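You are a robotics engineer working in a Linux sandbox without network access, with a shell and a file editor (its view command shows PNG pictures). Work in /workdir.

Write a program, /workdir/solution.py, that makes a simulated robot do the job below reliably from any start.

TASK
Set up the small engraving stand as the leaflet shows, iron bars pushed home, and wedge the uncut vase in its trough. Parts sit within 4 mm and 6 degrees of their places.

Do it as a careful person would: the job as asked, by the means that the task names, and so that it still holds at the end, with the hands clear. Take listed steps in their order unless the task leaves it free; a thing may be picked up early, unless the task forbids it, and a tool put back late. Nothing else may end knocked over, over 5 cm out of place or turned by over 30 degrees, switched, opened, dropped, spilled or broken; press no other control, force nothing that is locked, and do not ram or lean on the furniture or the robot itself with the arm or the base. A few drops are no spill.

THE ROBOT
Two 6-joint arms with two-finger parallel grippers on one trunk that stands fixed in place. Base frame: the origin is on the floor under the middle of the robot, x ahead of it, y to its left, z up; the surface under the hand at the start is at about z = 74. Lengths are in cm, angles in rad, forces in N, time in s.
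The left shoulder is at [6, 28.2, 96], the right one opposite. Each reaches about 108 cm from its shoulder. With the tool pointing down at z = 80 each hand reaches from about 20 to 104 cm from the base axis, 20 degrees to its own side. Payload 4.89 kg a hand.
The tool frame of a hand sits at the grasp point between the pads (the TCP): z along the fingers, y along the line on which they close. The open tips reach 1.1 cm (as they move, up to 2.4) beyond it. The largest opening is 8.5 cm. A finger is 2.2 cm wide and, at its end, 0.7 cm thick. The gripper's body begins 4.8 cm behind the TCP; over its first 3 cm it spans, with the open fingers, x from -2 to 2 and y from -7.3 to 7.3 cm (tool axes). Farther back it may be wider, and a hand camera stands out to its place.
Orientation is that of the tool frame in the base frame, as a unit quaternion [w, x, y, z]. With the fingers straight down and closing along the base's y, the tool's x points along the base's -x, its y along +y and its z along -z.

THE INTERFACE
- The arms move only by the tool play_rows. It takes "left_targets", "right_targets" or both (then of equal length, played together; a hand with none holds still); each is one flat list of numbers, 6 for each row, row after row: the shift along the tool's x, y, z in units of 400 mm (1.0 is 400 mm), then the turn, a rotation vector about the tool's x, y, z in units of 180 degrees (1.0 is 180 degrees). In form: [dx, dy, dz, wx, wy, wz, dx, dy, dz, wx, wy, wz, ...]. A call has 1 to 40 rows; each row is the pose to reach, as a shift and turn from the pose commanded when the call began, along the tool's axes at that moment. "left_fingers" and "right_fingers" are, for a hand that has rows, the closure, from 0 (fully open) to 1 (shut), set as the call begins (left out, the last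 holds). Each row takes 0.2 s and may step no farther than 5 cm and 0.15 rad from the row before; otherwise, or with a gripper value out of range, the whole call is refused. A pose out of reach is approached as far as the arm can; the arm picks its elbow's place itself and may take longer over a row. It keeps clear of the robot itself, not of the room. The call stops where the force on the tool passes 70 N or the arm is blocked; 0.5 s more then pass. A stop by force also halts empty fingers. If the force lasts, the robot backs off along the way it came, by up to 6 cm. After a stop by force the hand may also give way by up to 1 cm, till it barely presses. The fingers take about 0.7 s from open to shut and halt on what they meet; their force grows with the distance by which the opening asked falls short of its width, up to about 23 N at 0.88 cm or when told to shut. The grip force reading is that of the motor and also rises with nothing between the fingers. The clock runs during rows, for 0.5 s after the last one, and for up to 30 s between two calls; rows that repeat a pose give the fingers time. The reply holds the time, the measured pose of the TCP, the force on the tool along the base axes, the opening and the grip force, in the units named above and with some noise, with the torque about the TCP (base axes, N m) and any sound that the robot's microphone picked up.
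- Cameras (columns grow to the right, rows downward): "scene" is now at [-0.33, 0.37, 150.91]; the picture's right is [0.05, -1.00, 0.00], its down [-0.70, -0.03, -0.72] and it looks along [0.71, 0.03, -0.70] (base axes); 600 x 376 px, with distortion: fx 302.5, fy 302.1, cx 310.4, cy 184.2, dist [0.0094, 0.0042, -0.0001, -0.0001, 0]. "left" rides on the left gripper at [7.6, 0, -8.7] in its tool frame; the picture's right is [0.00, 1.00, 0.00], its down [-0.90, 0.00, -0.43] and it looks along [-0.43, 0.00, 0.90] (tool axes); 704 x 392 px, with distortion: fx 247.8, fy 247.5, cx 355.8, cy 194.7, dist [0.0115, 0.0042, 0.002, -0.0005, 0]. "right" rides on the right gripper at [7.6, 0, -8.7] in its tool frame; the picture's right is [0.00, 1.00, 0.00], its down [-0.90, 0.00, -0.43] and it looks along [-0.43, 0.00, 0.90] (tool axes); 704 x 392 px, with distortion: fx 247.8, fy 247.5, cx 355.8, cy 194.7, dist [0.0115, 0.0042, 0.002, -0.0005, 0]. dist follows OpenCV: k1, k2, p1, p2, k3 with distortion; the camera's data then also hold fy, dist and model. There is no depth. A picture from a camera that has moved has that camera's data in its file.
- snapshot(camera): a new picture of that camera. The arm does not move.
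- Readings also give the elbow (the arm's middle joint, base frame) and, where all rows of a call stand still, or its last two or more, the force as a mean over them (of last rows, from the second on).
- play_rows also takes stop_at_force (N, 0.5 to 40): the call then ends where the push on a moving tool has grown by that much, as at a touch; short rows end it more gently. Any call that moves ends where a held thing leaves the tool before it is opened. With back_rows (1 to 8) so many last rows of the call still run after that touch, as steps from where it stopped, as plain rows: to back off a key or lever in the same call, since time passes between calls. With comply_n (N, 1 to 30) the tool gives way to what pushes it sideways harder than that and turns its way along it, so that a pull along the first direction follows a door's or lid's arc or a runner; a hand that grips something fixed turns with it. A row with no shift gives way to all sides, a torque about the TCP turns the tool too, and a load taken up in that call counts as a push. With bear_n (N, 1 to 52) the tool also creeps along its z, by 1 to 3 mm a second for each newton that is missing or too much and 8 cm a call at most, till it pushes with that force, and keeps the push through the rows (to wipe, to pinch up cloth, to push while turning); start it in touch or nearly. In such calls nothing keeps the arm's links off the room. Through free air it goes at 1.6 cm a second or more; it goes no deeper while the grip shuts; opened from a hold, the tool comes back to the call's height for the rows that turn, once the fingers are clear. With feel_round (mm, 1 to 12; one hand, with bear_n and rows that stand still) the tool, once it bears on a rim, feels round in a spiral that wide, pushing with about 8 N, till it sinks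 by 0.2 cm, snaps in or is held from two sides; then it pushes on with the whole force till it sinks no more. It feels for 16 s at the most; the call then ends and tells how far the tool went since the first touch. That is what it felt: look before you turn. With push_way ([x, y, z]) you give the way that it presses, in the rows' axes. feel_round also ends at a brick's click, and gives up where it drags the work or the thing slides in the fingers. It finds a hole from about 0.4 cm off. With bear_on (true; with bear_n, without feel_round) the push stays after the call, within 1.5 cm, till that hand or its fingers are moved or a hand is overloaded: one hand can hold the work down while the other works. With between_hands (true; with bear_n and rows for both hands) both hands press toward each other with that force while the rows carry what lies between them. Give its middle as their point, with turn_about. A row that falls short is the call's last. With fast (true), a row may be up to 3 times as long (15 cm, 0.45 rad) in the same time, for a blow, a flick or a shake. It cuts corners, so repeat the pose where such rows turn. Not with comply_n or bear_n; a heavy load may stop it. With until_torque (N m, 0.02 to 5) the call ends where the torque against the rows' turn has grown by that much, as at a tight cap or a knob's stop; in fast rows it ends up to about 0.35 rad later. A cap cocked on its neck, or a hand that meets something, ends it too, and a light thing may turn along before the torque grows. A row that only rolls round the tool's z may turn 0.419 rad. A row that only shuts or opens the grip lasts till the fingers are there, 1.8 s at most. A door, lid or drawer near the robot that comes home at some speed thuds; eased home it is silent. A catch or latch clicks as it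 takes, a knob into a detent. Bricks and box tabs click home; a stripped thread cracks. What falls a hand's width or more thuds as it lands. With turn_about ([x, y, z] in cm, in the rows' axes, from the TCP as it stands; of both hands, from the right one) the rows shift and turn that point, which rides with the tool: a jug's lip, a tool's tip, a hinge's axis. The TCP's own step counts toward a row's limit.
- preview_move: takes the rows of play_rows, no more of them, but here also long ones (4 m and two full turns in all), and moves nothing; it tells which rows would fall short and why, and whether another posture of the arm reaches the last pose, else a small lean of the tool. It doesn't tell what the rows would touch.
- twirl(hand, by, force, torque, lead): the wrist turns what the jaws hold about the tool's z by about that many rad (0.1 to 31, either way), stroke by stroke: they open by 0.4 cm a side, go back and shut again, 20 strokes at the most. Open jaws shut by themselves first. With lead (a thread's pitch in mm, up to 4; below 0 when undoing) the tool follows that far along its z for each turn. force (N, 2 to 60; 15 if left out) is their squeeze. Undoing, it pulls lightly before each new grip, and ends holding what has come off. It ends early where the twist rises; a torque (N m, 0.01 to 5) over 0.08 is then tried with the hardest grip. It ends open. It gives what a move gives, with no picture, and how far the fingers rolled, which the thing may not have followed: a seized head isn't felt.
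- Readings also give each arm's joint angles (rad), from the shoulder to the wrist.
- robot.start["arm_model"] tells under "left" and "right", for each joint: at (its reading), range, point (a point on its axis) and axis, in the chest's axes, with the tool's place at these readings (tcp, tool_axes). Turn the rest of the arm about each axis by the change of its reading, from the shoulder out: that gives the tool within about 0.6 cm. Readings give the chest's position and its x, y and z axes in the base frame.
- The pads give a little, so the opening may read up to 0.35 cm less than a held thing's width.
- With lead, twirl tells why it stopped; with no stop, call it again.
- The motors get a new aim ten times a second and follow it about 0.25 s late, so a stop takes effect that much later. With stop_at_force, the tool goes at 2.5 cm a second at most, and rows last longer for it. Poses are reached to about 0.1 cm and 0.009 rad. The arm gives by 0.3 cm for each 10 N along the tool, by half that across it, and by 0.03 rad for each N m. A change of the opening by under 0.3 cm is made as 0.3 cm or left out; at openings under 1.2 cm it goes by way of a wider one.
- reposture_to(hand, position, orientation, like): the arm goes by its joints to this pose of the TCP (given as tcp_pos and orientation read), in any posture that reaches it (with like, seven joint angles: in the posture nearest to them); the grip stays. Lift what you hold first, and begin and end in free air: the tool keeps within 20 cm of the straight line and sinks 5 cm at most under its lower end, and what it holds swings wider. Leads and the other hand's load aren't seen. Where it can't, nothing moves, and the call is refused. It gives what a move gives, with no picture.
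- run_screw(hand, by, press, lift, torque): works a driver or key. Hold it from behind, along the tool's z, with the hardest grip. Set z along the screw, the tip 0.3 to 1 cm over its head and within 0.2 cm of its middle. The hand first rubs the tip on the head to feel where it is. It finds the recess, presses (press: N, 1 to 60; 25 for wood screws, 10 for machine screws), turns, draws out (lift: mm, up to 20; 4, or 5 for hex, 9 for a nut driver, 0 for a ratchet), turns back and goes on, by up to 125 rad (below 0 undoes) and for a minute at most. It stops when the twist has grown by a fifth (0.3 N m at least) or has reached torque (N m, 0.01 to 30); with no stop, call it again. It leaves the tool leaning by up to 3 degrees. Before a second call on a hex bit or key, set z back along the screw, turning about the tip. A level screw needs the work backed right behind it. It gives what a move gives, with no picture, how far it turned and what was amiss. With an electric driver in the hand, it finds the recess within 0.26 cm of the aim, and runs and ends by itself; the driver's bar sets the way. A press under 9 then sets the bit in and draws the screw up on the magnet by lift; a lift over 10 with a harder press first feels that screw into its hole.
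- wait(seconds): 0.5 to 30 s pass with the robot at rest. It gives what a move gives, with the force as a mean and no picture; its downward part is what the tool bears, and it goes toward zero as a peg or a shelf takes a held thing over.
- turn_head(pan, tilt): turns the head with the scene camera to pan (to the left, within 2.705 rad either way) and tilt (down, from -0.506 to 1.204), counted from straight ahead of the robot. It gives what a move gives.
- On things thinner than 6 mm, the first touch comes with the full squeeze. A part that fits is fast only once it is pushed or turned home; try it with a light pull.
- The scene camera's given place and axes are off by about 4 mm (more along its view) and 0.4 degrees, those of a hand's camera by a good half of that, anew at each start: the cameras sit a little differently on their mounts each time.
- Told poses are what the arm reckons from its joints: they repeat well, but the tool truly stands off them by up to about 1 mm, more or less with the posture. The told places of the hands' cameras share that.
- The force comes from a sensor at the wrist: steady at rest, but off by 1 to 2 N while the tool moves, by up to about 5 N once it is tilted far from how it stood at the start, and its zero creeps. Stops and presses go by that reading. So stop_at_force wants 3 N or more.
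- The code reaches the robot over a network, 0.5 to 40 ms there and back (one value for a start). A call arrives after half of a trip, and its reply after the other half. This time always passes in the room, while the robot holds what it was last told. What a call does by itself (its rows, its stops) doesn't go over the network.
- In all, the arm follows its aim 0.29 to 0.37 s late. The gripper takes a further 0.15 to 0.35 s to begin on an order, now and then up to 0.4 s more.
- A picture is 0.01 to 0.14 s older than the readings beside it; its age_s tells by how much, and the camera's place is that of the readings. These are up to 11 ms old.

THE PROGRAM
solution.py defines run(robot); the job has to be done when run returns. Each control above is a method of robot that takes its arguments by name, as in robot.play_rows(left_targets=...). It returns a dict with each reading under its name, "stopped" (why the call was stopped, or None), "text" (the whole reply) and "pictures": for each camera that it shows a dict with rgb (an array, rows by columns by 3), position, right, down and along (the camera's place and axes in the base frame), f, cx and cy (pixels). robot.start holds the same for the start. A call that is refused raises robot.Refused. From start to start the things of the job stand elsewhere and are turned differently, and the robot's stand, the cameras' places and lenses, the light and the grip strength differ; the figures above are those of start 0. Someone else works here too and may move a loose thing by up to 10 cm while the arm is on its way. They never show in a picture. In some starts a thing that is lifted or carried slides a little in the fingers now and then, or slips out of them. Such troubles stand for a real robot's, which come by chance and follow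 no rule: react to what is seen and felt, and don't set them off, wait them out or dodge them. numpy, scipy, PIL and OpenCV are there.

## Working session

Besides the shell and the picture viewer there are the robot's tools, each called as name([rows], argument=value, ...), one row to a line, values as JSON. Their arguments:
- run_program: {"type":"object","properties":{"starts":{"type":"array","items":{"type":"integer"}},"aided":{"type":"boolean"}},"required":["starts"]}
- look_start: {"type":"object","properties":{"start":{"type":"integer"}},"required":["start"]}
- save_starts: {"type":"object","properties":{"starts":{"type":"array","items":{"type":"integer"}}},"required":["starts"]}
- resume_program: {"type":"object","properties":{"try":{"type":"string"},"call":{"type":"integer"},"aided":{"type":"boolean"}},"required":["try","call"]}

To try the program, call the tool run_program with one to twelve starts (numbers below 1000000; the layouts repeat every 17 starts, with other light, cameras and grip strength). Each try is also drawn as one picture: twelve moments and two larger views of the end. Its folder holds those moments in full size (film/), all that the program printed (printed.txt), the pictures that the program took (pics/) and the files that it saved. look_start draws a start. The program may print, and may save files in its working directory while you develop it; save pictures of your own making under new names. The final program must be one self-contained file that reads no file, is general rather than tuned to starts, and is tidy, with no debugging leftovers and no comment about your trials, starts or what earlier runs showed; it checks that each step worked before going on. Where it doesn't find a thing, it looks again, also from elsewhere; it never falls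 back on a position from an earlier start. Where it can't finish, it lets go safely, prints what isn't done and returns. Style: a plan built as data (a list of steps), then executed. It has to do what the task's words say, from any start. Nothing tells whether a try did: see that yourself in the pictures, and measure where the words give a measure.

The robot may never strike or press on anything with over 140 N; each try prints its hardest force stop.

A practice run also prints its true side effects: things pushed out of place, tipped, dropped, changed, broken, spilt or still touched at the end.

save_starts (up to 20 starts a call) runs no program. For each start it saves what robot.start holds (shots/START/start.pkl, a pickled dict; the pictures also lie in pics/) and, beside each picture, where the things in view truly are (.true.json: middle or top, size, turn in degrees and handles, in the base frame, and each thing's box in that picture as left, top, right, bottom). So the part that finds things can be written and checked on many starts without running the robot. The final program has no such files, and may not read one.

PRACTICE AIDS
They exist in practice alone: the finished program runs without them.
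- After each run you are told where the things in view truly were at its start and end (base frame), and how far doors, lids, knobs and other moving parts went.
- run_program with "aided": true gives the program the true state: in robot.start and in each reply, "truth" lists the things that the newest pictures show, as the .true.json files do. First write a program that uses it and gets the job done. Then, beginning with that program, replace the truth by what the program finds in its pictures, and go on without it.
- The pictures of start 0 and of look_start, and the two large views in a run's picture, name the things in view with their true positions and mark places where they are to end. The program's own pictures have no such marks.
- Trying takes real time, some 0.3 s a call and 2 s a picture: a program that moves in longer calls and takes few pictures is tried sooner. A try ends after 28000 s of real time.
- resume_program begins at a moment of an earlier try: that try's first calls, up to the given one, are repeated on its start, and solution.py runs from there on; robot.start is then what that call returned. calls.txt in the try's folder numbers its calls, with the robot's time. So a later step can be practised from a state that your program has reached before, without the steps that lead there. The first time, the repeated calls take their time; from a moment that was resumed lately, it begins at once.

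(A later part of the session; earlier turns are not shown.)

```bash
cd /workdir; cat src/a_geometry.py src/b_shapes.py
```

```text
"""Sets up the small engraving stand as its leaflet shows and wedges the uncut vase in the trough.

The parts are found by matching their shapes to pictures from the hand cameras.
Grips and paths are planned against what was found, and every step is checked by eye and by touch.
Lengths are in cm, forces in N, and a pose is a 4 x 4 matrix in the base frame.
"""
import contextlib
import itertools
from dataclasses import dataclass
from functools import cache, cached_property

import cv2
import numpy as np
from scipy import ndimage
from scipy.spatial.transform import Rotation

TABLE = 74.0
X, Y, Z = np.eye(3)


class Trouble(Exception):
    """A step did not go as it should."""


# ---------------------------------------------------------------- poses


def make_pose(rotation=np.eye(3), position=(0, 0, 0)):
    rotation, position = np.asarray(rotation, float), np.asarray(position, float)
    pose = np.zeros(np.broadcast_shapes(rotation.shape[:-2], position.shape[:-1]) + (4, 4))
    pose[..., :3, :3], pose[..., :3, 3], pose[..., 3, 3] = rotation, position, 1
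    return pose


def shift(x=0.0, y=0.0, z=0.0):
    return make_pose(position=(x, y, z))


def spin(axis, radians):
    """Rotation matrices about one axis, for one angle or an array of them."""
    radians = np.asarray(radians, float)[..., None, None]
    cross = np.cross(np.eye(3), axis)
    return np.eye(3) + np.sin(radians) * cross + (1 - np.cos(radians)) * (cross @ cross)


def turn(axis, degrees):
    return make_pose(spin(axis, np.radians(degrees)))


def inverse(pose):
    return np.linalg.inv(pose)


def place(pose, points):
    """Points of a frame in its parent's axes; a stack of poses gives a stack of point sets."""
    return points @ np.swapaxes(pose[..., :3, :3], -1, -2) + pose[..., None, :3, 3]


def moved(pose, vector):
    return make_pose(pose[..., :3, :3], pose[..., :3, 3] + vector)


def nudged(pose, step):
    """The pose shifted by step[:3] and turned about its origin by step[3:], in the parent's axes."""
    return make_pose(Rotation.from_rotvec(step[..., 3:]).as_matrix() @ pose[:3, :3], pose[:3, 3] + step[..., :3])


def difference(pose, origin):
    """The step that nudges origin into pose."""
    rotation = Rotation.from_matrix(pose[:3, :3] @ origin[:3, :3].T).as_rotvec()
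    return np.r_[pose[:3, 3] - origin[:3, 3], rotation]


def apart(a, b):
    """Distance and angle in degrees between two poses."""
    step = difference(a, b)
    return np.linalg.norm(step[:3]), np.degrees(np.linalg.norm(step[3:]))


def unit(vectors):
    return vectors / np.maximum(np.linalg.norm(vectors, axis=-1, keepdims=True), 1e-9)


def dot(a, b):
    return (a * b).sum(-1)


def grid(*axes):
    return np.stack(np.meshgrid(*axes, indexing="ij"), -1)


def spread(points, count):
    """Some of the points, each as far as can be from those before it."""
    distance, chosen = np.linalg.norm(points - points.mean(0), axis=1), []
    for _ in range(count):
        chosen.append(points[distance.argmax()])
        distance = np.minimum(distance if len(chosen) > 1 else np.inf, np.linalg.norm(points - chosen[-1], axis=1))
    return np.array(chosen)


def climb(score, size, rounds=5, count=400):
    """Random search for the best step, in units of its expected size; score takes a stack of steps."""
    rng, best = np.random.default_rng(0), np.zeros((1, size))
    for width in 0.55 ** np.arange(rounds):
        steps = np.r_[best, best[rng.integers(len(best), size=count)] + width * rng.normal(size=(count, size))]
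        scores = score(steps)
        best = steps[np.argsort(-scores)[:5]]
    return best[0], scores.max()


# ---------------------------------------------------------------- blocks

FACES = [(0, 1, 2, 3), (4, 5, 6, 7), (0, 1, 5, 4), (3, 2, 6, 7), (0, 3, 7, 4), (1, 2, 6, 5)]
EDGES = [(sorted(set(FACES[f]) & set(FACES[g])), f, g)
         for f, g in itertools.combinations(range(6), 2) if f // 2 != g // 2]


def block(x, y, z, top_x=None, top_y=None):
    """The corners of a box, tapered if its top differs. A range is (low, high) or a half width."""
    def level(xs, ys, height):
        (x0, x1), (y0, y1) = [r if isinstance(r, tuple) else (-r, r) for r in (xs, ys)]
        return [(x0, y0, height), (x1, y0, height), (x1, y1, height), (x0, y1, height)]
    return np.array(level(x, y, z[0]) + level(top_x or x, top_y or y, z[1]), float)


def surface_points(blocks, spacing):
    """Points all over the faces of some blocks."""
    points = []
    for a, b, c, d in np.reshape(np.array(blocks)[:, FACES], (-1, 4, 3)):
        along, across = [int(np.linalg.norm(corner - a) / spacing) + 2 for corner in (b, d)]
        points.append(np.linspace(np.linspace(a, b, along), np.linspace(d, c, along), across).reshape(-1, 3))
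    return np.unique(np.concatenate(points).round(3), axis=0)


class Solid:
    """A union of blocks."""

    def __init__(self, corners):
        self.corners = np.reshape(corners, (-1, 8, 3)).astype(float)
        faces = self.corners[:, FACES]
        normals = unit(np.cross(faces[:, :, 2] - faces[:, :, 0], faces[:, :, 3] - faces[:, :, 1]))
        middles = faces.mean(2)
        self.normals = normals * np.sign(dot(normals, middles - self.corners.mean(1)[:, None]))[..., None]
        self.offsets = dot(self.normals, middles)
        self.low, self.high = self.corners.min(1), self.corners.max(1)

    def distance(self, points, reach=3.0):
        """How far each point is from the solid (negative inside), up to reach."""
        flat = points.reshape(-1, 3).T.copy()
        result = np.full(flat.shape[1], float(reach))
        low, high = self.low - reach, self.high + reach
        for i in np.flatnonzero((low < flat.max(1, initial=-1e9)).all(1) & (high > flat.min(1, initial=1e9)).all(1)):
            near = np.flatnonzero((flat[1] > low[i, 1]) & (flat[1] < high[i, 1]) & (flat[2] < high[i, 2]))
            heights = self.normals[i] @ flat[:, near] - self.offsets[i][:, None]
            slabs = np.maximum(heights[::2], heights[1::2])
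            outside = np.sqrt((np.maximum(slabs, 0) ** 2).sum(0))
            result[near] = np.minimum(result[near], outside + np.minimum(slabs.max(0), 0))
        return result.reshape(points.shape[:-1])

    def hides(self, points, eye, swell=0.0):
        """Whether the solid, grown by swell, is in the way from each point to the eye."""
        hidden = np.zeros(len(points), bool)
        if not len(points):
            return hidden
        low, high = np.minimum(points.min(0), eye) - 1, np.maximum(points.max(0), eye) + 1
        for i in np.flatnonzero((self.low < high).all(1) & (self.high > low).all(1)):
            start = self.normals[i] @ points.T - self.offsets[i][:, None] - swell
            end = (self.normals[i] @ eye - self.offsets[i] - swell)[:, None]
            crossing = start / np.where(start == end, 1e-9, start - end)
            enter = np.where(start > 0, np.where(end > 0, 2, crossing), 0).max(0)
            leave = np.where((start <= 0) & (end > 0), crossing, 1).min(0)
            hidden |= enter < leave
        return hidden


# ---------------------------------------------------------------- shapes


class Shape:
    """A thing made of blocks, each of some material, with holes cut in it.

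    It can rest with any of the directions in rests downward. It is the same after any of the turns in twins,
    and looks much the same after those in flips.
    """
    swell = -0.04

    def __init__(self, pieces, holes=(), rests=(-Z,), twins=(np.eye(4),), flips=(), rounding=0.0, spacing=0.45):
        self.rests, self.twins, self.flips = unit(np.array(rests, float)), np.array(twins), flips
        self.materials = [material for material, _ in pieces]
        self.solid = Solid([corners for _, corners in pieces])
        self.holes = Solid(holes) if len(holes) else None
        self.points = surface_points(self.solid.corners, max(1.5, 2 * spacing))
        self.rounding, self.spacing = rounding, spacing
        self.radius = np.linalg.norm(self.points - (self.points.min(0) + self.points.max(0)) / 2, axis=1).max()
        self.edges = self.find_edges()

    @cached_property
    def template(self):
        """Points spread through the inside, their materials, and points in the air just around it."""
        low, high = self.solid.low.min(0), self.solid.high.max(0)
        points = np.random.default_rng(0).uniform(low - 1.2, high + 1.2, (30000, 3))
        distance = self.solid.distance(points)
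        inside, outside = spread(points[distance < max(-0.2, 0.5 * distance.min())], 100), spread(points[(distance > 0.5) & (distance < 1)], 100)
        return inside, self.material_at(inside, cut=False), outside

    def material_at(self, points, cut=True):
        """The name of the material at each point, empty where there is air."""
        names = np.full(len(points), "", object)
        for material, corners in zip(self.materials, self.solid.corners):
            names[Solid(corners).distance(points) < 0] = material
        if self.holes and cut:
            names[self.holes.distance(points) < 0] = ""
        return names

    def find_edges(self):
        """Rows of point, tangent and both face normals along the edges that show."""
        rows = []
        for solid in filter(None, (self.solid, self.holes)):
            for corners, normals in zip(solid.corners, solid.normals):
                for (i, j), f, g in EDGES:
                    length = np.linalg.norm(corners[j] - corners[i])
                    count = int(length / self.spacing) if length > 0.8 else 0
                    for share in np.linspace(0.3 / length, 1 - 0.3 / length, count):
                        rows.append([corners[i] + share * (corners[j] - corners[i]),
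                                     unit(corners[j] - corners[i]), normals[f], normals[g]])
        rows = np.array(rows)
        signs = np.array([(1, 1), (1, -1), (-1, -1), (-1, 1)])
        around = np.array([self.material_at(rows[:, 0] + 0.06 * (a * rows[:, 2] + b * rows[:, 3])) for a, b in signs])
        filled = (around != "").T
        count, mixed = filled.sum(1), np.array([len(set(names)) > 2 for names in around.T])
        facing = np.where((count == 1)[:, None], -signs[filled.argmax(1)], signs[filled.argmin(1)])
        surface = unit(((-filled.astype(int) @ signs)[:, :, None] * rows[:, 2:]).sum(1))
        rows[:, 2:] = np.where((count == 2)[:, None, None], surface[:, None], rows[:, 2:] * facing[:, :, None])
        keep = (count == 1) | ((count < 4) & mixed)
        self.convex = (count == 1)[keep]
        self.sunk = self.holes.distance(rows[keep, 0]) < 0.01 if self.holes else np.zeros(keep.sum(), bool)
        return rows[keep]

    def outline(self, eye):
        """Points and tangents of the edges seen from an eye in the shape's frame, and which lie on its contour."""
        points, tangents, first, second = np.moveaxis(self.edges, 1, 0)
        rays = unit(eye - points)
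        facing = np.sort([dot(rays, first), dot(rays, second)], 0)
        contour = self.convex & (facing[0] < 0.05) & ~self.sunk
        seen = np.where(contour | self.sunk, facing[1] > 0.1, facing[0] > 0.15)
        outward = unit(first + second)
        across = unit(np.cross(tangents, rays))
        across *= np.sign(dot(across, outward))[:, None]
        bulge = np.where(contour[:, None], across, outward) - first - second
        points = points + self.rounding * self.convex[:, None] * bulge
        seen &= ~self.solid.hides(points + 0.02 * outward + 0.3 * rays, eye, self.swell)
        return points[seen], np.cross(rays, across)[seen], across[seen], contour[seen]


class Lathed(Shape):
    """A thing turned about its z axis, given by sections of (z, radius) points, each of some material, and by its rims."""

    def __init__(self, sections, rims, **options):
        self.rims = rims
        self.spans = [(material, *low, *high) for material, profile in sections for low, high in zip(profile, profile[1:])]
        self.ends = np.array([self.spans[0][1] * Z, self.spans[-1][3] * Z])
        self.swell = -0.2 * max(radius for _, radius, _ in rims)
        half = np.array([(0, -1.12), (0.97, -0.56), (0.97, 0.56), (0, 1.12)])
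        super().__init__([(material, np.r_[np.c_[side * r0 * half, [z0] * 4], np.c_[side * r1 * half, [z1] * 4]])
                          for material, z0, r0, z1, r1 in self.spans for side in (1, -1)],
                         twins=turn(Z, np.arange(0, 360, 15)), **options)

    def find_edges(self):
        """Rows of z, radius and slope along the profile."""
        return np.array([(z0 + share * (z1 - z0), r0 + share * (r1 - r0), (r1 - r0) / (z1 - z0))
                         for _, z0, r0, z1, r1 in self.spans for count in [max(1, int((z1 - z0) / self.spacing))]
                         for share in (np.arange(count) + 0.5) / count])

    def outline(self, eye):
        z, radius, slope = self.edges.T
        cosine = (radius + slope * (eye[2] - z)) / np.hypot(*eye[:2])
        z, radius, slope, cosine = [np.tile(a[np.abs(cosine) < 0.95], 2) for a in (z, radius, slope, cosine)]
        angle = np.arctan2(eye[1], eye[0]) + np.arccos(cosine) * np.repeat((1, -1), len(z) // 2)
        radial = np.c_[np.cos(angle), np.sin(angle), 0 * angle]
        points, across = [radius[:, None] * radial + z[:, None] * Z], [unit(radial - slope[:, None] * Z)]
        contour = [np.ones(len(z), bool)]
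        for z, radius, side in self.rims:
            angle = np.linspace(0, 2 * np.pi, max(16, int(12 * radius)), endpoint=False)
            radial = np.c_[np.cos(angle), np.sin(angle), 0 * angle]
            rim = radius * radial + z * Z
            rays = unit(eye - rim)
            facing = np.sort([dot(rays, radial), side * rays[:, 2]], 0)
            normal = unit(np.cross(np.cross(Z, radial), rays))
            normal *= np.sign(dot(normal, radial + side * Z))[:, None]
            seen = (facing[1] > 0.05) & (facing[0] < 0.2)
            points, across, contour = points + [rim[seen]], across + [normal[seen]], contour + [seen[seen]]
        points, across, contour = map(np.concatenate, (points, across, contour))
        seen = ~self.solid.hides(points, eye, self.swell)
        return points[seen], np.cross(unit(eye - points), across)[seen], across[seen], contour[seen]


def tenon(x, y, shoulder, end):
    """The two blocks of a light tenon with its chamfered end."""
    chamfer = end - 0.25 * np.sign(end - shoulder)
    inset = [(r[0] + 0.25, r[1] - 0.25) if isinstance(r, tuple) else r - 0.25 for r in (x, y)]
    return [block(x, y, (shoulder, chamfer)), block(x, y, (chamfer, end), *inset)]


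def around(middle, half):
    return (middle - half, middle + half)


def of(material, blocks):
    return [(material, corners) for corners in blocks]


HALF_TURNS = [np.eye(4), turn(Z, 180)]
MORTISES = [(x, y) for x in (4.5, -4.5) for y in (8.5, -8.5)]

SHAPES = {
    "base": Shape([("walnut", block(7.0, 12.5, (0, 2.8))), ("white", block((-6.8, -4.6), 3.6, (2.6, 2.8)))],
                  [block(around(x, 0.85), around(y, 0.85), (1.0, 2.8)) for x, y in MORTISES]),
    "leg": Shape([("walnut", block(1.4, 1.4, (-4, 4)))] + of("pine", tenon(0.8, 0.8, 4, 5.6) + tenon(0.8, 0.8, -4, -5.6)),
                 rests=(-Z, -X), twins=[turn(Z, a) @ turn(X, b) for a in (0, 90, 180, 270) for b in (0, 180)], rounding=0.15),
    "bearer": Shape(of("walnut", [block(1.6, 6.2, (-2.7, -0.3)), block(1.6, (2.9, 6.2), (-0.3, 2.4)),
                                  block(1.6, (-6.2, -2.9), (-0.3, 2.4)),
                                  block(1.6, (2.9, 6.2), (2.4, 2.7), top_y=(3.2, 6.2)),
                                  block(1.6, (-6.2, -2.9), (2.4, 2.7), top_y=(-6.2, -3.2))])
                    + [("pine", block(0.38, 0.38, (-0.3, 0.7)))],
                    [block(0.85, around(y, 0.85), (-2.7, -1)) for y in (4.5, -4.5)],
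                    rests=(-Z, Z, X, Y), twins=HALF_TURNS, rounding=0.05),
    "plank": Shape([("pine", block(15.6, 2.8, (-2.1, 2.1)))],
                   [block(around(x, 0.75), 1.05, (0.2, 2.1)) for x in (13.5, -13.5)],
                   rests=(-Z, Z, Y, X), twins=HALF_TURNS, flips=[turn(X, 180)]),
    "bar": Lathed([("iron", [(-8.75, 0.5), (-4.3, 0.5)]), ("iron", [(-4.3, 0.8), (-3.9, 0.8)]),
                   ("iron", [(-3.9, 0.5), (8.25, 0.5), (8.75, 0.25)])],
                  [(-8.75, 0.5, -1), (-4.3, 0.8, -1), (-3.9, 0.8, 1), (8.75, 0.25, 1)],
                  rests=[(0, -1, 0.025)], flips=[turn(Y, 180)]),
    "cleat": Shape([("walnut", block(1.2, 2.4, (-1.5, 3.3)))] + of("walnut", tenon(0.7, 1.0, -1.5, -3.3)),
                   rests=(-Z, Z, X, Y), twins=HALF_TURNS, rounding=0.15),
    "wedge": Shape([("red", block((-1.4, 0.4), 1.4, (-2.6, 4.4), top_x=1.4))]
                   + of("red", tenon((-1.1, 0.3), 1.0, -2.6, -4.4)),
                   rests=(-X, (7, 0, -1), Y, -Y, Z, -Z), rounding=0.05),
    "vase": Lathed([("gold", [(-12.05, 2.85), (-11.55, 2.85)]),
                    ("black", [(-11.55, 2.6), (-10.9, 2.05), (-10.1, 1.72), (2, 2.85), (2.8, 2.7), (3.6, 2.2)]),
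                    ("gold", [(3.6, 2.2), (4.25, 2.0)]), ("black", [(4.25, 1.75), (5.3, 1.3), (6.75, 1.2)]),
                    ("gold", [(6.75, 1.58), (7.9, 1.58)]),
                    ("black", [(7.9, 1.17), (9.5, 1.2), (10.8, 1.7), (11.6, 2.6), (12.05, 2.9)])],
                   [(-12.0, 2.8, -1), (-11.55, 2.8, 1), (3.65, 2.15, -1), (4.15, 2.05, 1), (6.88, 1.47, -1),
                    (7.78, 1.47, 1), (11.65, 2.85, -1), (12.0, 2.85, 1)], rests=(-Y, -Z, Z)),
    "leaflet": Shape([("white", block((-9.6, -9.3), 21, (0, 26.5), top_x=(-0.2, 0.1)))], spacing=1.5),
    "leg rack": Shape([("beige", block((3.7, 7.3), (17.8, 40.2), (0, 1.95)))],
                      [block(around(5.5, 0.9), around(y, 0.9), (0.3, 1.95)) for y in (20, 26, 32, 38)], spacing=0.6),
    "small rack": Shape([("beige", block((-2.2, 10.2), (-22.9, -18.9), (0, 2.15)))],
                        [block(around(x, 1.1), around(-20.95, 0.8), (0.3, 2.15)) for x in (0.2, 7.8)], spacing=0.6),
    "tray": Shape(of("beige", [block((-15.8, -3.0), (24.3, 33.7), (0, 0.5)), block((-4.0, -3.0), (24.3, 33.7), (0.5, 1.8)),
                               block((-15.8, -14.8), (24.3, 33.7), (0.5, 1.8))]), spacing=0.6),
    "cradle": Shape([("beige", block((-16.5, 8.5), (-42.8, -36.2), (0, 0.5))),
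                     ("black", block((-16.5, -14.5), (-42.8, -36.2), (0.5, 2.2))),
                     ("black", block((6.5, 8.5), (-42.8, -36.2), (0.5, 2.2)))], spacing=0.6),
    "bolts": Shape(of("iron", [block(0.9, (12.5, 14.3), (0, 0.7)), block(0.9, (-14.3, -12.5), (0, 0.7))])),
    "floor": Shape(of("iron", [block((-50, -21.8), 80, (-1, -0.5)), block((-21.8, 50), (-80, -65), (-1, -0.5))]), spacing=20),
}
FIXTURES = ("leg rack", "small rack", "tray", "cradle", "bolts", "floor")
```

```bash
cd /workdir; cat src/c_views.py src/d_arms.py
```

```text
# ---------------------------------------------------------------- pictures

CONTRAST = np.array([[1 / 3, 1 / 3, 1 / 3], [3, -3, 0], [1, 1, -2]], np.float32)

# Mean and spread of log brightness, log red/green and log green/blue, all relative to the table.
MATERIALS = {
    "table": ((0.0, 0.0, 0.0), (0.3, 0.011, 0.016)),
    "shade": ((-0.8, -0.003, 0.012), (0.4, 0.018, 0.028)),
    "white": ((0.38, 0.028, -0.015), (0.13, 0.013, 0.028)),
    "beige": ((-0.25, 0.078, 0.055), (0.4, 0.014, 0.024)),
    "iron": ((-0.45, 0.038, 0.005), (0.28, 0.013, 0.02)),
    "walnut": ((-0.6, 0.175, 0.15), (0.38, 0.024, 0.036)),
    "pine": ((-0.05, 0.2, 0.25), (0.3, 0.025, 0.035)),
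    "red": ((-0.45, 0.44, 0.15), (0.35, 0.07, 0.07)),
    "gold": ((-0.5, 0.17, 0.48), (0.45, 0.07, 0.13)),
    "black": ((-1.25, 0.03, 0.08), (0.25, 0.06, 0.07)),
}
MATERIAL = {name: index for index, name in enumerate(MATERIALS)}
OTHER_COLOURS = 0.3
# What else a material may look like, by gloss, grain, print or shadow.
MAY_LOOK_LIKE = {
    "table": {"shade": 1, "white": 0.7, "black": 0.4, "iron": 0.15},
    "white": {"beige": 0.6, "walnut": 0.5, "pine": 0.5, "iron": 0.4, "black": 0.4, "red": 0.4, "table": 0.1},
    "beige": {"black": 0.5, "iron": 0.3, "walnut": 0.1},
    "iron": {"white": 0.5, "black": 0.4, "beige": 0.1, "shade": 0.1},
    "walnut": {"pine": 0.55, "black": 0.5, "gold": 0.4, "other": 0.4},
    "pine": {"walnut": 0.55, "gold": 0.5, "other": 0.4},
    "red": {"walnut": 0.1, "black": 0.1},
    "gold": {"pine": 0.6, "other": 0.5, "walnut": 0.4, "white": 0.3, "black": 0.2},
    "black": {"iron": 0.7, "other": 0.7, "gold": 0.4, "white": 0.5, "beige": 0.4, "walnut": 0.4, "pine": 0.3, "shade": 0.3},
}
LIKENESS = np.array([[1 if look == name else MAY_LOOK_LIKE.get(name, {}).get(look, 0) for look in [*MATERIALS, "other"]]
                     for name in MATERIALS], np.float32)


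def materials_of(colours):
    """The chance of each material, and last of anything else, for colours given in units of the table's."""
    red, green, blue = np.moveaxis(np.log(colours + 0.1), -1, 0)
    features = (red + green + blue) / 3, red - green, green - blue
    odds = []
    for means, spreads in MATERIALS.values():
        distance = sum(((f - mean) / spread) ** 2 for f, mean, spread in zip(features, means, spreads))
        odds.append(((1 + distance / 7) ** 5 * float(16 * np.prod(spreads))) ** -1)
    odds = np.stack(odds + [np.full_like(red, OTHER_COLOURS)], -1)
    return odds / odds.sum(-1, keepdims=True)


def camera_pose(picture):
    axes = np.array([picture[key] for key in ("right", "down", "along")], float).T
    return make_pose(Rotation.from_matrix(axes).as_matrix(), picture["position"])


class Camera:
    """What has been learnt about a camera: how it truly sits on its mount, and the colour it gives the table."""

    def __init__(self, name):
        self.name, self.mount, self.white = name, np.eye(4), None


class View:
    """A picture freed of lens distortion, with its camera's pose and the pixels that the robot leaves clear."""

    def __init__(self, camera, picture, robot_hulls):
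        self.camera, self.robot_hulls, self.slip = camera, robot_hulls, np.eye(4)
        self.told = camera_pose(picture)
        self.lens = np.array([[picture["f"], 0, picture["cx"]],
                              [0, picture.get("fy", picture["f"]), picture["cy"]], [0, 0, 1]], float)
        self.size = picture["rgb"].shape[1::-1]
        columns, rows = cv2.initUndistortRectifyMap(self.lens, np.array(picture.get("dist", [0] * 5), float),
                                                    None, self.lens, self.size, cv2.CV_32FC1)
        self.rgb = cv2.remap(np.ascontiguousarray(picture["rgb"]), columns, rows, cv2.INTER_CUBIC,
                             borderMode=cv2.BORDER_REPLICATE)
        self.framed = (columns > 3) & (columns < self.size[0] - 4) & (rows > 3) & (rows < self.size[1] - 4)
        self.refresh()

    def refresh(self):
        self.locate()
        self.clear = self.framed & ~self.cover(self.robot_hulls, 4)

    def locate(self):
        self.pose = self.told @ self.camera.mount @ self.slip
        self.eye = self.pose[:3, 3]

    def project(self, points):
        """Pixels and depths of points."""
        local = (points - self.eye) @ self.pose[:3, :3]
        depth = np.maximum(local[..., 2], 0.05)
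        return local[..., :2] / depth[..., None] * self.lens.diagonal()[:2] + self.lens[:2, 2], depth

    def cover(self, hulls, border=0):
        """The pixels covered by some convex point sets."""
        mask = np.zeros(self.size[::-1], np.uint8)
        for points in hulls:
            pixels, depth = self.project(points)
            if depth.max() > 1:
                hull = cv2.convexHull(np.round(8 * pixels.clip(-3e4, 3e4)).astype(np.int32))
                cv2.fillConvexPoly(mask, hull, 1, shift=3)
        return cv2.dilate(mask, np.ones((2 * border + 1,) * 2, np.uint8)) > 0

    def shows(self, points):
        pixels, depth = self.project(points)
        column, row = np.moveaxis(np.round(pixels).clip(0, np.subtract(self.size, 1)).astype(int), -1, 0)
        return self.clear[row, column] & (depth > 3)

    def table_colours(self):
        """The pixels at a spread of points on the table."""
        points = grid(np.arange(58, 96, 1.5), np.arange(-56, 56, 1.5), [TABLE]).reshape(-1, 3)
        column, row = self.project(points[self.shows(points)])[0].round().astype(int).T
        return self.rgb[row, column]

    def colours(self, pixels):
        """The colours at an array of pixel rows, in units of the table's."""
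        columns, rows = np.moveaxis(pixels.astype(np.float32), -1, 0)
        return cv2.remap(self.smooth, columns, rows, cv2.INTER_LINEAR, borderMode=cv2.BORDER_REPLICATE)

    @cached_property
    def smooth(self):
        return cv2.GaussianBlur(self.rgb / self.camera.white, (0, 0), 0.7)

    @cached_property
    def evidence(self):
        """How well each pixel suits each material, from 0 to 255."""
        return (materials_of(self.smooth) @ (255 * LIKENESS.T)).astype(np.uint8)

    def suits(self, material, where=np.s_[:]):
        """How well pixels suit the materials that a rendering gives them."""
        return np.take_along_axis(self.evidence[where], material[where][..., None], -1)[..., 0] / np.float32(255)

    def render(self, bodies):
        """The depth of the nearest of the bodies at each pixel, and its material."""
        depth, material = np.full(self.size[::-1], 1e3, np.float32), np.zeros(self.size[::-1], np.uint8)
        for body in bodies:
            solid, local = body.shape.solid, inverse(body.pose) @ self.pose
            pixels, depths = self.project(body.corners)
            for i, name in enumerate(body.shape.materials):
                (left, top), (right, bottom) = np.clip([pixels[i].min(0), pixels[i].max(0) + 1], 0, self.size).astype(int)
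                if left < right and top < bottom and depths[i].max() > 1:
                    planes = (solid.normals[i] @ local[:3, :3] @ np.linalg.inv(self.lens)).astype(np.float32)[..., None, None]
                    rows, columns = np.ogrid[top:bottom, left:right]
                    slopes = planes[:, 0] * columns.astype(np.float32) + (planes[:, 1] * rows.astype(np.float32) + planes[:, 2])
                    meets = (solid.offsets[i] - solid.normals[i] @ local[:3, 3]).astype(np.float32)[:, None, None] / (slopes + 1e-9)
                    enter, leave = np.where(slopes < 0, meets, 0).max(0), np.where(slopes < 0, 1e3, meets).min(0)
                    window = np.s_[top:bottom, left:right]
                    hit = (enter < leave) & (enter < depth[window] + 0.01)
                    depth[window][hit], material[window][hit] = enter[hit], MATERIAL[name]
        return depth, material


def balance(views):
    """Takes the commonest colour on the table as each camera's white."""
    for camera in {view.camera for view in views}:
        logs = np.log(np.concatenate([v.table_colours() for v in views if v.camera is camera]) + 1.0)
        level = logs.mean(1, keepdims=True)
        tints = (logs - level)[level[:, 0] > np.median(level) - 0.3]
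        tint = np.median(tints, 0)
        for width in (0.05, 0.03, 0.02, 0.02):
            tint = np.average(tints, 0, np.exp(-0.5 * ((tints - tint) ** 2).sum(1) / width ** 2) + 1e-9)
        plain = np.linalg.norm(logs - level - tint, axis=1) < 0.04
        camera.white = np.exp(tint + np.median(level[plain])).astype(np.float32)


# ---------------------------------------------------------------- fitting shapes to edges


@dataclass(eq=False)
class Body:
    """A thing in the room. Its state is fixed, loose, held or seated."""
    kind: str
    pose: np.ndarray
    state: str = "loose"

    @property
    def shape(self):
        return SHAPES[self.kind]

    @property
    def corners(self):
        return place(self.pose, self.shape.solid.corners)

    @property
    def position(self):
        return self.pose[:3, 3]


def solid_of(bodies):
    return Solid(np.concatenate([np.zeros((0, 8, 3))] + [body.corners for body in bodies]))


class Edges:
    """A body's outline in one view, with the picture's edge strength on a short line across each of its points."""

    def __init__(self, body, view, others, reach):
        points, tangents, across, contour = body.shape.outline(place(inverse(body.pose), view.eye[None])[0])
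        points, tangents, across = place(body.pose, points), tangents @ body.pose[:3, :3].T, across @ body.pose[:3, :3].T
        seen = view.shows(points)
        seen[seen] = ~others.hides(points[seen] + 0.5 * unit(view.eye - points[seen]), view.eye)
        self.body, self.view, self.points, self.contour = body, view, points[seen], contour[seen]
        self.count = len(self.points)
        if not self.count:
            return
        pixels, depth = view.project(self.points)
        along = view.project(self.points + 0.15 * tangents[seen])[0] - pixels
        normal = unit(along)[:, ::-1] * (1, -1)
        normal *= np.sign(dot(normal, view.project(self.points + 0.15 * across[seen])[0] - pixels))[:, None]
        self.slope = np.stack([dot(normal, view.project(self.points + 0.01 * axis)[0] - pixels) / 0.01
                               for axis in (X, Y, Z)], 1)
        self.reach = int(np.clip(reach * view.lens[0, 0] / depth.mean(), 3, 45))
        steps = np.arange(-self.reach - 2, self.reach + 3)[:, None] * normal[:, None]
        lines = np.concatenate([(pixels + side * along)[:, None] + steps for side in (-1, 0, 1)])
        colours = view.colours(lines).reshape(3, self.count, -1, 3).mean(0)
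        tones = colours @ CONTRAST.T
        level = (tones[:, 2:, 0] + tones[:, :-2, 0]) / 2
        self.strength = np.linalg.norm(tones[:, 2:] - tones[:, :-2], axis=2) / (level + 0.3)
        self.offsets = np.arange(-self.reach - 1, self.reach + 2)
        own = materials_of(colours) @ LIKENESS[[MATERIAL[name] for name in body.shape.materials]].max(0)
        own = np.pad(ndimage.uniform_filter1d(own, 2, axis=1), ((0, 0), (1, 2)), "edge")
        inner, outer = own[:, :-5], own[:, 5:]
        self.fitting = np.where(self.contour[:, None], 0.1 + inner * (0.9 - 0.5 * outer), 0.1 + 0.4 * np.minimum(inner, outer))

    def motion(self, centre):
        """Pixels by which each point moves across its edge for a step about a centre."""
        return np.c_[self.slope, np.cross(self.points - centre, self.slope)]

    def match(self, expected, width):
        """The offset of the likeliest edge near the expected one for each point, and how much to trust it."""
        before, here, after = self.strength[:, :-2], self.strength[:, 1:-1], self.strength[:, 2:]
        peak = (here > before) & (here >= after)
        offsets = self.offsets[1:-1] + 0.5 * (before - after) / np.minimum(before - 2 * here + after, -1e-6) * peak
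        trust = peak * self.fitting[:, 1:-1] * here ** 2 / (here ** 2 + 0.1 ** 2)
        likely = trust * np.sqrt(here) / (1 + ((offsets - expected[:, None]) / width) ** 2) ** 2
        best = np.arange(self.count), likely.argmax(1)
        found = offsets[best]
        return found, trust[best] / (1 + ((found - expected) / width) ** 2) ** 2

    def score(self, shifts):
        """How well the outline lies on edges of the picture, for a stack of shifts of its points."""
        merit = self.fitting * self.strength / (self.strength + 0.25)
        merit = np.pad(merit, ((0, 0), (1, 1)), constant_values=0.3 * merit.mean())
        index = np.clip(np.round(shifts).astype(int) + self.reach + 2, 0, merit.shape[1] - 1)
        return merit[np.arange(self.count), index].sum(-1)


def freedom(across=1.0, up=1.0, tilt=10.0, yaw=10.0):
    """A basis of the steps that a body is expected to make, in cm and degrees."""
    return np.diag([across, across, up, *np.radians([tilt, tilt, yaw])])


def gather(body, views, bodies, reach):
    others = solid_of([b for b in bodies if b is not body])
    return [edges for edges in (Edges(body, view, others, reach) for view in views) if edges.count > 3]


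def snap(body, basis, views, bodies):
    """Moves a body within its freedom to where its outline best meets the edges, however far they lie."""
    reach = 2 * (np.abs(basis[:3]).sum(1).max() + 0.5 * body.shape.radius * np.abs(basis[3:]).sum(1).max())
    found = gather(body, views, bodies, reach)
    if found:
        motions, count = [edges.motion(body.position) @ basis for edges in found], sum(edges.count for edges in found)
        step, _ = climb(lambda steps: sum(edges.score(steps @ motion.T) for edges, motion in zip(found, motions))
                        / count - 0.003 * (steps ** 2).sum(1), basis.shape[1])
        body.pose = nudged(body.pose, basis @ step)


def adjust(freedoms, views, bodies, widths=(2.0, 1.2, 0.8), calibrate=False, slack=0.03):
    """Moves bodies within their freedoms, the views a little and perhaps the cameras' mounts, till edges agree."""
    starts = {body: body.pose for body in freedoms}
    cameras = list({view.camera: None for view in views}) if calibrate else []
    things = list(freedoms) + views + cameras
    slot = {thing: slice(6 * i, 6 * i + 6) for i, thing in enumerate(things)}
    bases = {**freedoms, **{view: freedom(slack, slack, 1.3 * slack, 1.3 * slack) for view in views},
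             **{camera: freedom(0.25, 0.25, 0.25, 0.25) for camera in cameras}}
    state = np.zeros(6 * len(things))
    for camera in cameras:
        state[slot[camera]] = np.linalg.solve(bases[camera], difference(camera.mount, np.eye(4)))
    for width in widths:
        terms = []
        for edges in (e for body in freedoms for e in gather(body, views, bodies, 0.35 * width)):
            body, view = edges.body, edges.view
            own = -(edges.motion(view.eye).reshape(-1, 2, 3) @ view.pose[:3, :3]).reshape(-1, 6)
            movers = [(body, edges.motion(body.position)), (view, own)] + [(view.camera, own)] * calibrate
            terms.append((edges, np.r_[tuple(slot[thing] for thing, _ in movers)],
                          np.hstack([motion @ bases[thing] for thing, motion in movers])))
        step = np.zeros_like(state)
        for _ in range(4):
            normal, pull = np.eye(len(state)), -state.copy()
            for edges, index, motion in terms:
                found, trust = edges.match(motion @ step[index], width)
                weighted = motion.T * trust / 1.2 ** 2
                normal[np.ix_(index, index)] += weighted @ motion
                pull[index] += weighted @ found
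            step = np.linalg.solve(normal, pull)
        state += step
        for body in freedoms:
            body.pose = nudged(starts[body], bases[body] @ state[slot[body]])
        for camera in cameras:
            camera.mount = nudged(np.eye(4), bases[camera] @ state[slot[camera]])
        for view in views:
            view.slip = nudged(np.eye(4), bases[view] @ state[slot[view]])
            view.locate()


def agreement(body, views, bodies):
    """The share of the body's visible outline that lies on fitting edges, and how many points that outline has."""
    found = gather(body, views, bodies, 0.3)
    trust = sum(edges.match(np.zeros(edges.count), 1.5)[1].sum() for edges in found)
    count = sum(edges.count for edges in found)
    return trust / max(count, 1), count


# ---------------------------------------------------------------- the arms

POINTING_DOWN = turn(Y, 180)
PALM = [block(2.0, 3.75, (-7.7, -4.8), top_y=2.6), block((-5.9, -3.0), 1.6, (-12.3, -8.2))]
HAND_BALLS = np.array([(0, 0, -9.5, 4.3), (0, 0, -13.5, 4.5), (0, 0, -18, 4.6), (8, 0, -9.5, 2.4), (5, 0, -11, 2.2)])
FINGER_BALLS = np.array([(0, side * y, z, radius) for side in (1, -1) for y, z, radius in ((3.5, -5, 3.6), (2.5, 0, 3))])


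def tip_reach(gap):
    """How far the finger tips stand beyond the TCP at an opening."""
    return np.sqrt(5.714 ** 2 - (3.758 - (8.5 - gap) / 2) ** 2) - 3.205


def finger_blocks(gap):
    """Pads, fingers, knuckles and links of the gripper, in the tool frame."""
    pad, tip = gap / 2, tip_reach(gap)
    side = [block(1.1, (pad, pad + 1.35), (tip - 0.7, tip), top_y=(pad, pad + 0.7)),
            block(1.1, (pad, pad + 1.35), (tip - 3.0, tip - 0.7)),
            block(1.6, (pad, pad + 3.2), (tip - 4.2, tip - 3.0), 1.1, (pad, pad + 1.35)),
            block(1.9, (1.0, 7.3), (-9.1, tip - 4.2), 1.6, (pad, pad + 3.2))]
    return side + [corners * (1, -1, 1) for corners in side]


@cache
def gripper_points(gap):
    blocks = finger_blocks(gap)
    return np.r_[surface_points(blocks[:2] + blocks[4:6], 1.0), surface_points(blocks[2:4] + blocks[6:] + PALM, 2.0)]


def place_balls(poses, balls):
    centres = place(poses, balls[:, :3])
    return np.concatenate([centres, np.broadcast_to(balls[:, 3:], centres.shape[:-1] + (1,))], -1)


def ball_gap(first, second):
    """The least distance between two sets of balls."""
    first, second = first[..., :, None, :], second[..., None, :, :]
    return (np.linalg.norm(first[..., :3] - second[..., :3], axis=-1) - first[..., 3] - second[..., 3]).min((-1, -2))


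class Arm:
    """The build of one six-joint arm. Poses and joint angles may come in stacks."""

    def __init__(self, name, start):
        model = start["arm_model"][name]
        points, axes = np.array(model["point"]), np.array(model["axis"])
        self.name, self.sense = name, np.sign(axes[0, 2])
        self.limits = np.delete(model["range"], 2, 0) + (0.1, -0.1)
        self.limits[2, 0], self.limits[4] = 0.3, np.radians((25, 155))
        self.shoulder = np.array(start["chest position"]) + (*points[0, :2], points[1, 2])
        self.upper = np.linalg.norm(np.cross(points[3] - points[1], axes[1]))
        self.fore = np.linalg.norm(np.cross(points[4] - points[3], axes[1]))
        self.offset = (points[5] - points[0]) @ axes[1]
        self.wrist = abs((points[6] - points[5]) @ axes[5])
        self.hand = abs((model["tcp"] - points[5]) @ axes[6])

    def orientation(self, joints):
        swing, lift, bend, pitch, lean, roll = np.moveaxis(joints, -1, 0)
        return (spin(Z, self.sense * swing) @ spin(Y, lift + bend - pitch)
                @ spin(X, self.sense * (np.pi / 2 - lean)) @ spin(Z, -self.sense * roll) @ POINTING_DOWN[:3, :3])

    def joints(self, poses):
        """Joint angles, elbow up, for tool poses; not a number where the arm does not reach."""
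        wrist = poses[..., :3, 3] - self.hand * poses[..., :3, 2] - self.shoulder
        span = np.maximum(np.hypot(wrist[..., 0], wrist[..., 1]), 20)
        swing = np.arctan2(wrist[..., 1], wrist[..., 0]) - np.arcsin(self.offset / span)
        tool = spin(Z, -swing) @ poses[..., :3, :3]
        pitch = np.arctan2(-tool[..., 0, 2], -tool[..., 2, 2])
        lean = np.arcsin(np.clip(tool[..., 1, 2], -1, 1))
        out = np.sqrt(span ** 2 - self.offset ** 2) - self.wrist * np.cos(pitch)
        up = wrist[..., 2] + self.wrist * np.sin(pitch)
        cosine = (out ** 2 + up ** 2 - self.upper ** 2 - self.fore ** 2) / (2 * self.upper * self.fore)
        bend = np.arccos(np.clip(cosine, -1, 1))
        lift = np.arctan2(out, up) - np.arctan2(self.fore * np.sin(bend), self.upper + self.fore * cosine)
        rest = spin(X, -lean) @ spin(Y, -pitch) @ tool @ POINTING_DOWN[:3, :3]
        roll = np.arctan2(rest[..., 1, 0], rest[..., 0, 0])
        joints = np.stack([self.sense * swing, lift, bend, lift + bend - pitch,
                           np.pi / 2 - self.sense * lean, -self.sense * roll], -1)
        within = ((joints > self.limits[:, 0]) & (joints < self.limits[:, 1])).all(-1) & (span > 25)
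        return np.where(within[..., None], joints, np.nan)

    def balls(self, joints):
        """The links from the shoulder to the wrist as balls (x, y, z, radius)."""
        frame = spin(Z, self.sense * joints[..., 0])
        def pointing(angle):
            return frame[..., 0] * np.sin(angle)[..., None] + frame[..., 2] * np.cos(angle)[..., None]
        inward = self.offset * frame[..., 1]
        elbow = self.shoulder + self.upper * pointing(joints[..., 1])
        first = elbow + self.fore * pointing(joints[..., 1] + joints[..., 2])
        last = first + inward + self.wrist * pointing(joints[..., 1] + joints[..., 2] - joints[..., 3] + np.pi / 2)
        links = [(self.shoulder + inward, elbow + inward, 6, 7.0), (elbow, first, 7, 6.0),
                 (first, first + inward, 3, 6.5), (first + inward, last, 2, 6.5)]
        centres = np.concatenate([np.linspace(a, b, count, axis=-2) for a, b, count, _ in links], -2)
        radii = np.concatenate([[radius] * count for _, _, count, radius in links])
        return np.concatenate([centres, np.broadcast_to(radii[:, None], centres.shape[:-1] + (1,))], -1)

    def line(self, start, end, step, straight=True):
        """Rows from one pose to another. The wrist turns as its joints would, and the TCP goes straight or as they would."""
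        a, b = self.joints(start), self.joints(end)
        distance, angle = apart(start, end)
        known, count = not np.isnan(a + b).any(), int(max(distance / step, angle / 7.5)) + 1
        while True:
            shares = np.arange(count + 1)[:, None] / count
            rows, joints = nudged(start, shares * difference(end, start)), a + shares * (b - a)
            if known and (angle > 20 or not straight):
                rows[:, :3, :3] = self.orientation(joints)
            if known and not straight:
                rows[:, :3, 3] = self.balls(joints)[:, -1, :3] + self.hand * rows[:, :3, 2]
            steps = inverse(rows[:-1]) @ rows[1:]
            if (Rotation.from_matrix(steps[:, :3, :3]).magnitude().max() < 0.135
                    and np.linalg.norm(steps[:, :3, 3], axis=1).max() < 1.01 * step):
                return rows[1:]
            count += 1 + count // 4


class Hand(Arm):
    """An arm with its gripper, its camera and its latest readings. The grip is the tool's pose in its load's frame."""

    def __init__(self, name, start):
        super().__init__(name, start)
        self.camera, self.load, self.grip, self.width = Camera(name), None, None, None
        self.attempt, self.failures = None, []
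        self.read(start)
        self.camera_place = inverse(self.pose) @ camera_pose(start["pictures"][name])
        self.rest = shift(34, 42 if name == "left" else -38, 114) @ POINTING_DOWN

    def read(self, reply):
        w, x, y, z = reply[f"{self.name}_orientation"]
        self.pose = make_pose(Rotation.from_quat([x, y, z, w]).as_matrix(), reply[f"{self.name}_tcp_pos"])
        self.gap, self.angles = reply[f"{self.name}_finger_gap"], np.delete(reply[f"{self.name}_joint angles"], 2)
        self.force = np.r_[reply[f"{self.name}_ft_force"], reply[f"{self.name}_wrist_torque"]]  #D
        if self.load:
            self.load.pose = self.pose @ inverse(self.grip)

    def gripper(self):
        """The blocks of the gripper as it stands."""
        return place(self.pose, np.array(finger_blocks(self.gap) + PALM))

    def bulk(self):
        """The balls of the arm and the wrist as they stand."""
        return np.r_[self.balls(self.angles), place_balls(self.pose, HAND_BALLS)]
```

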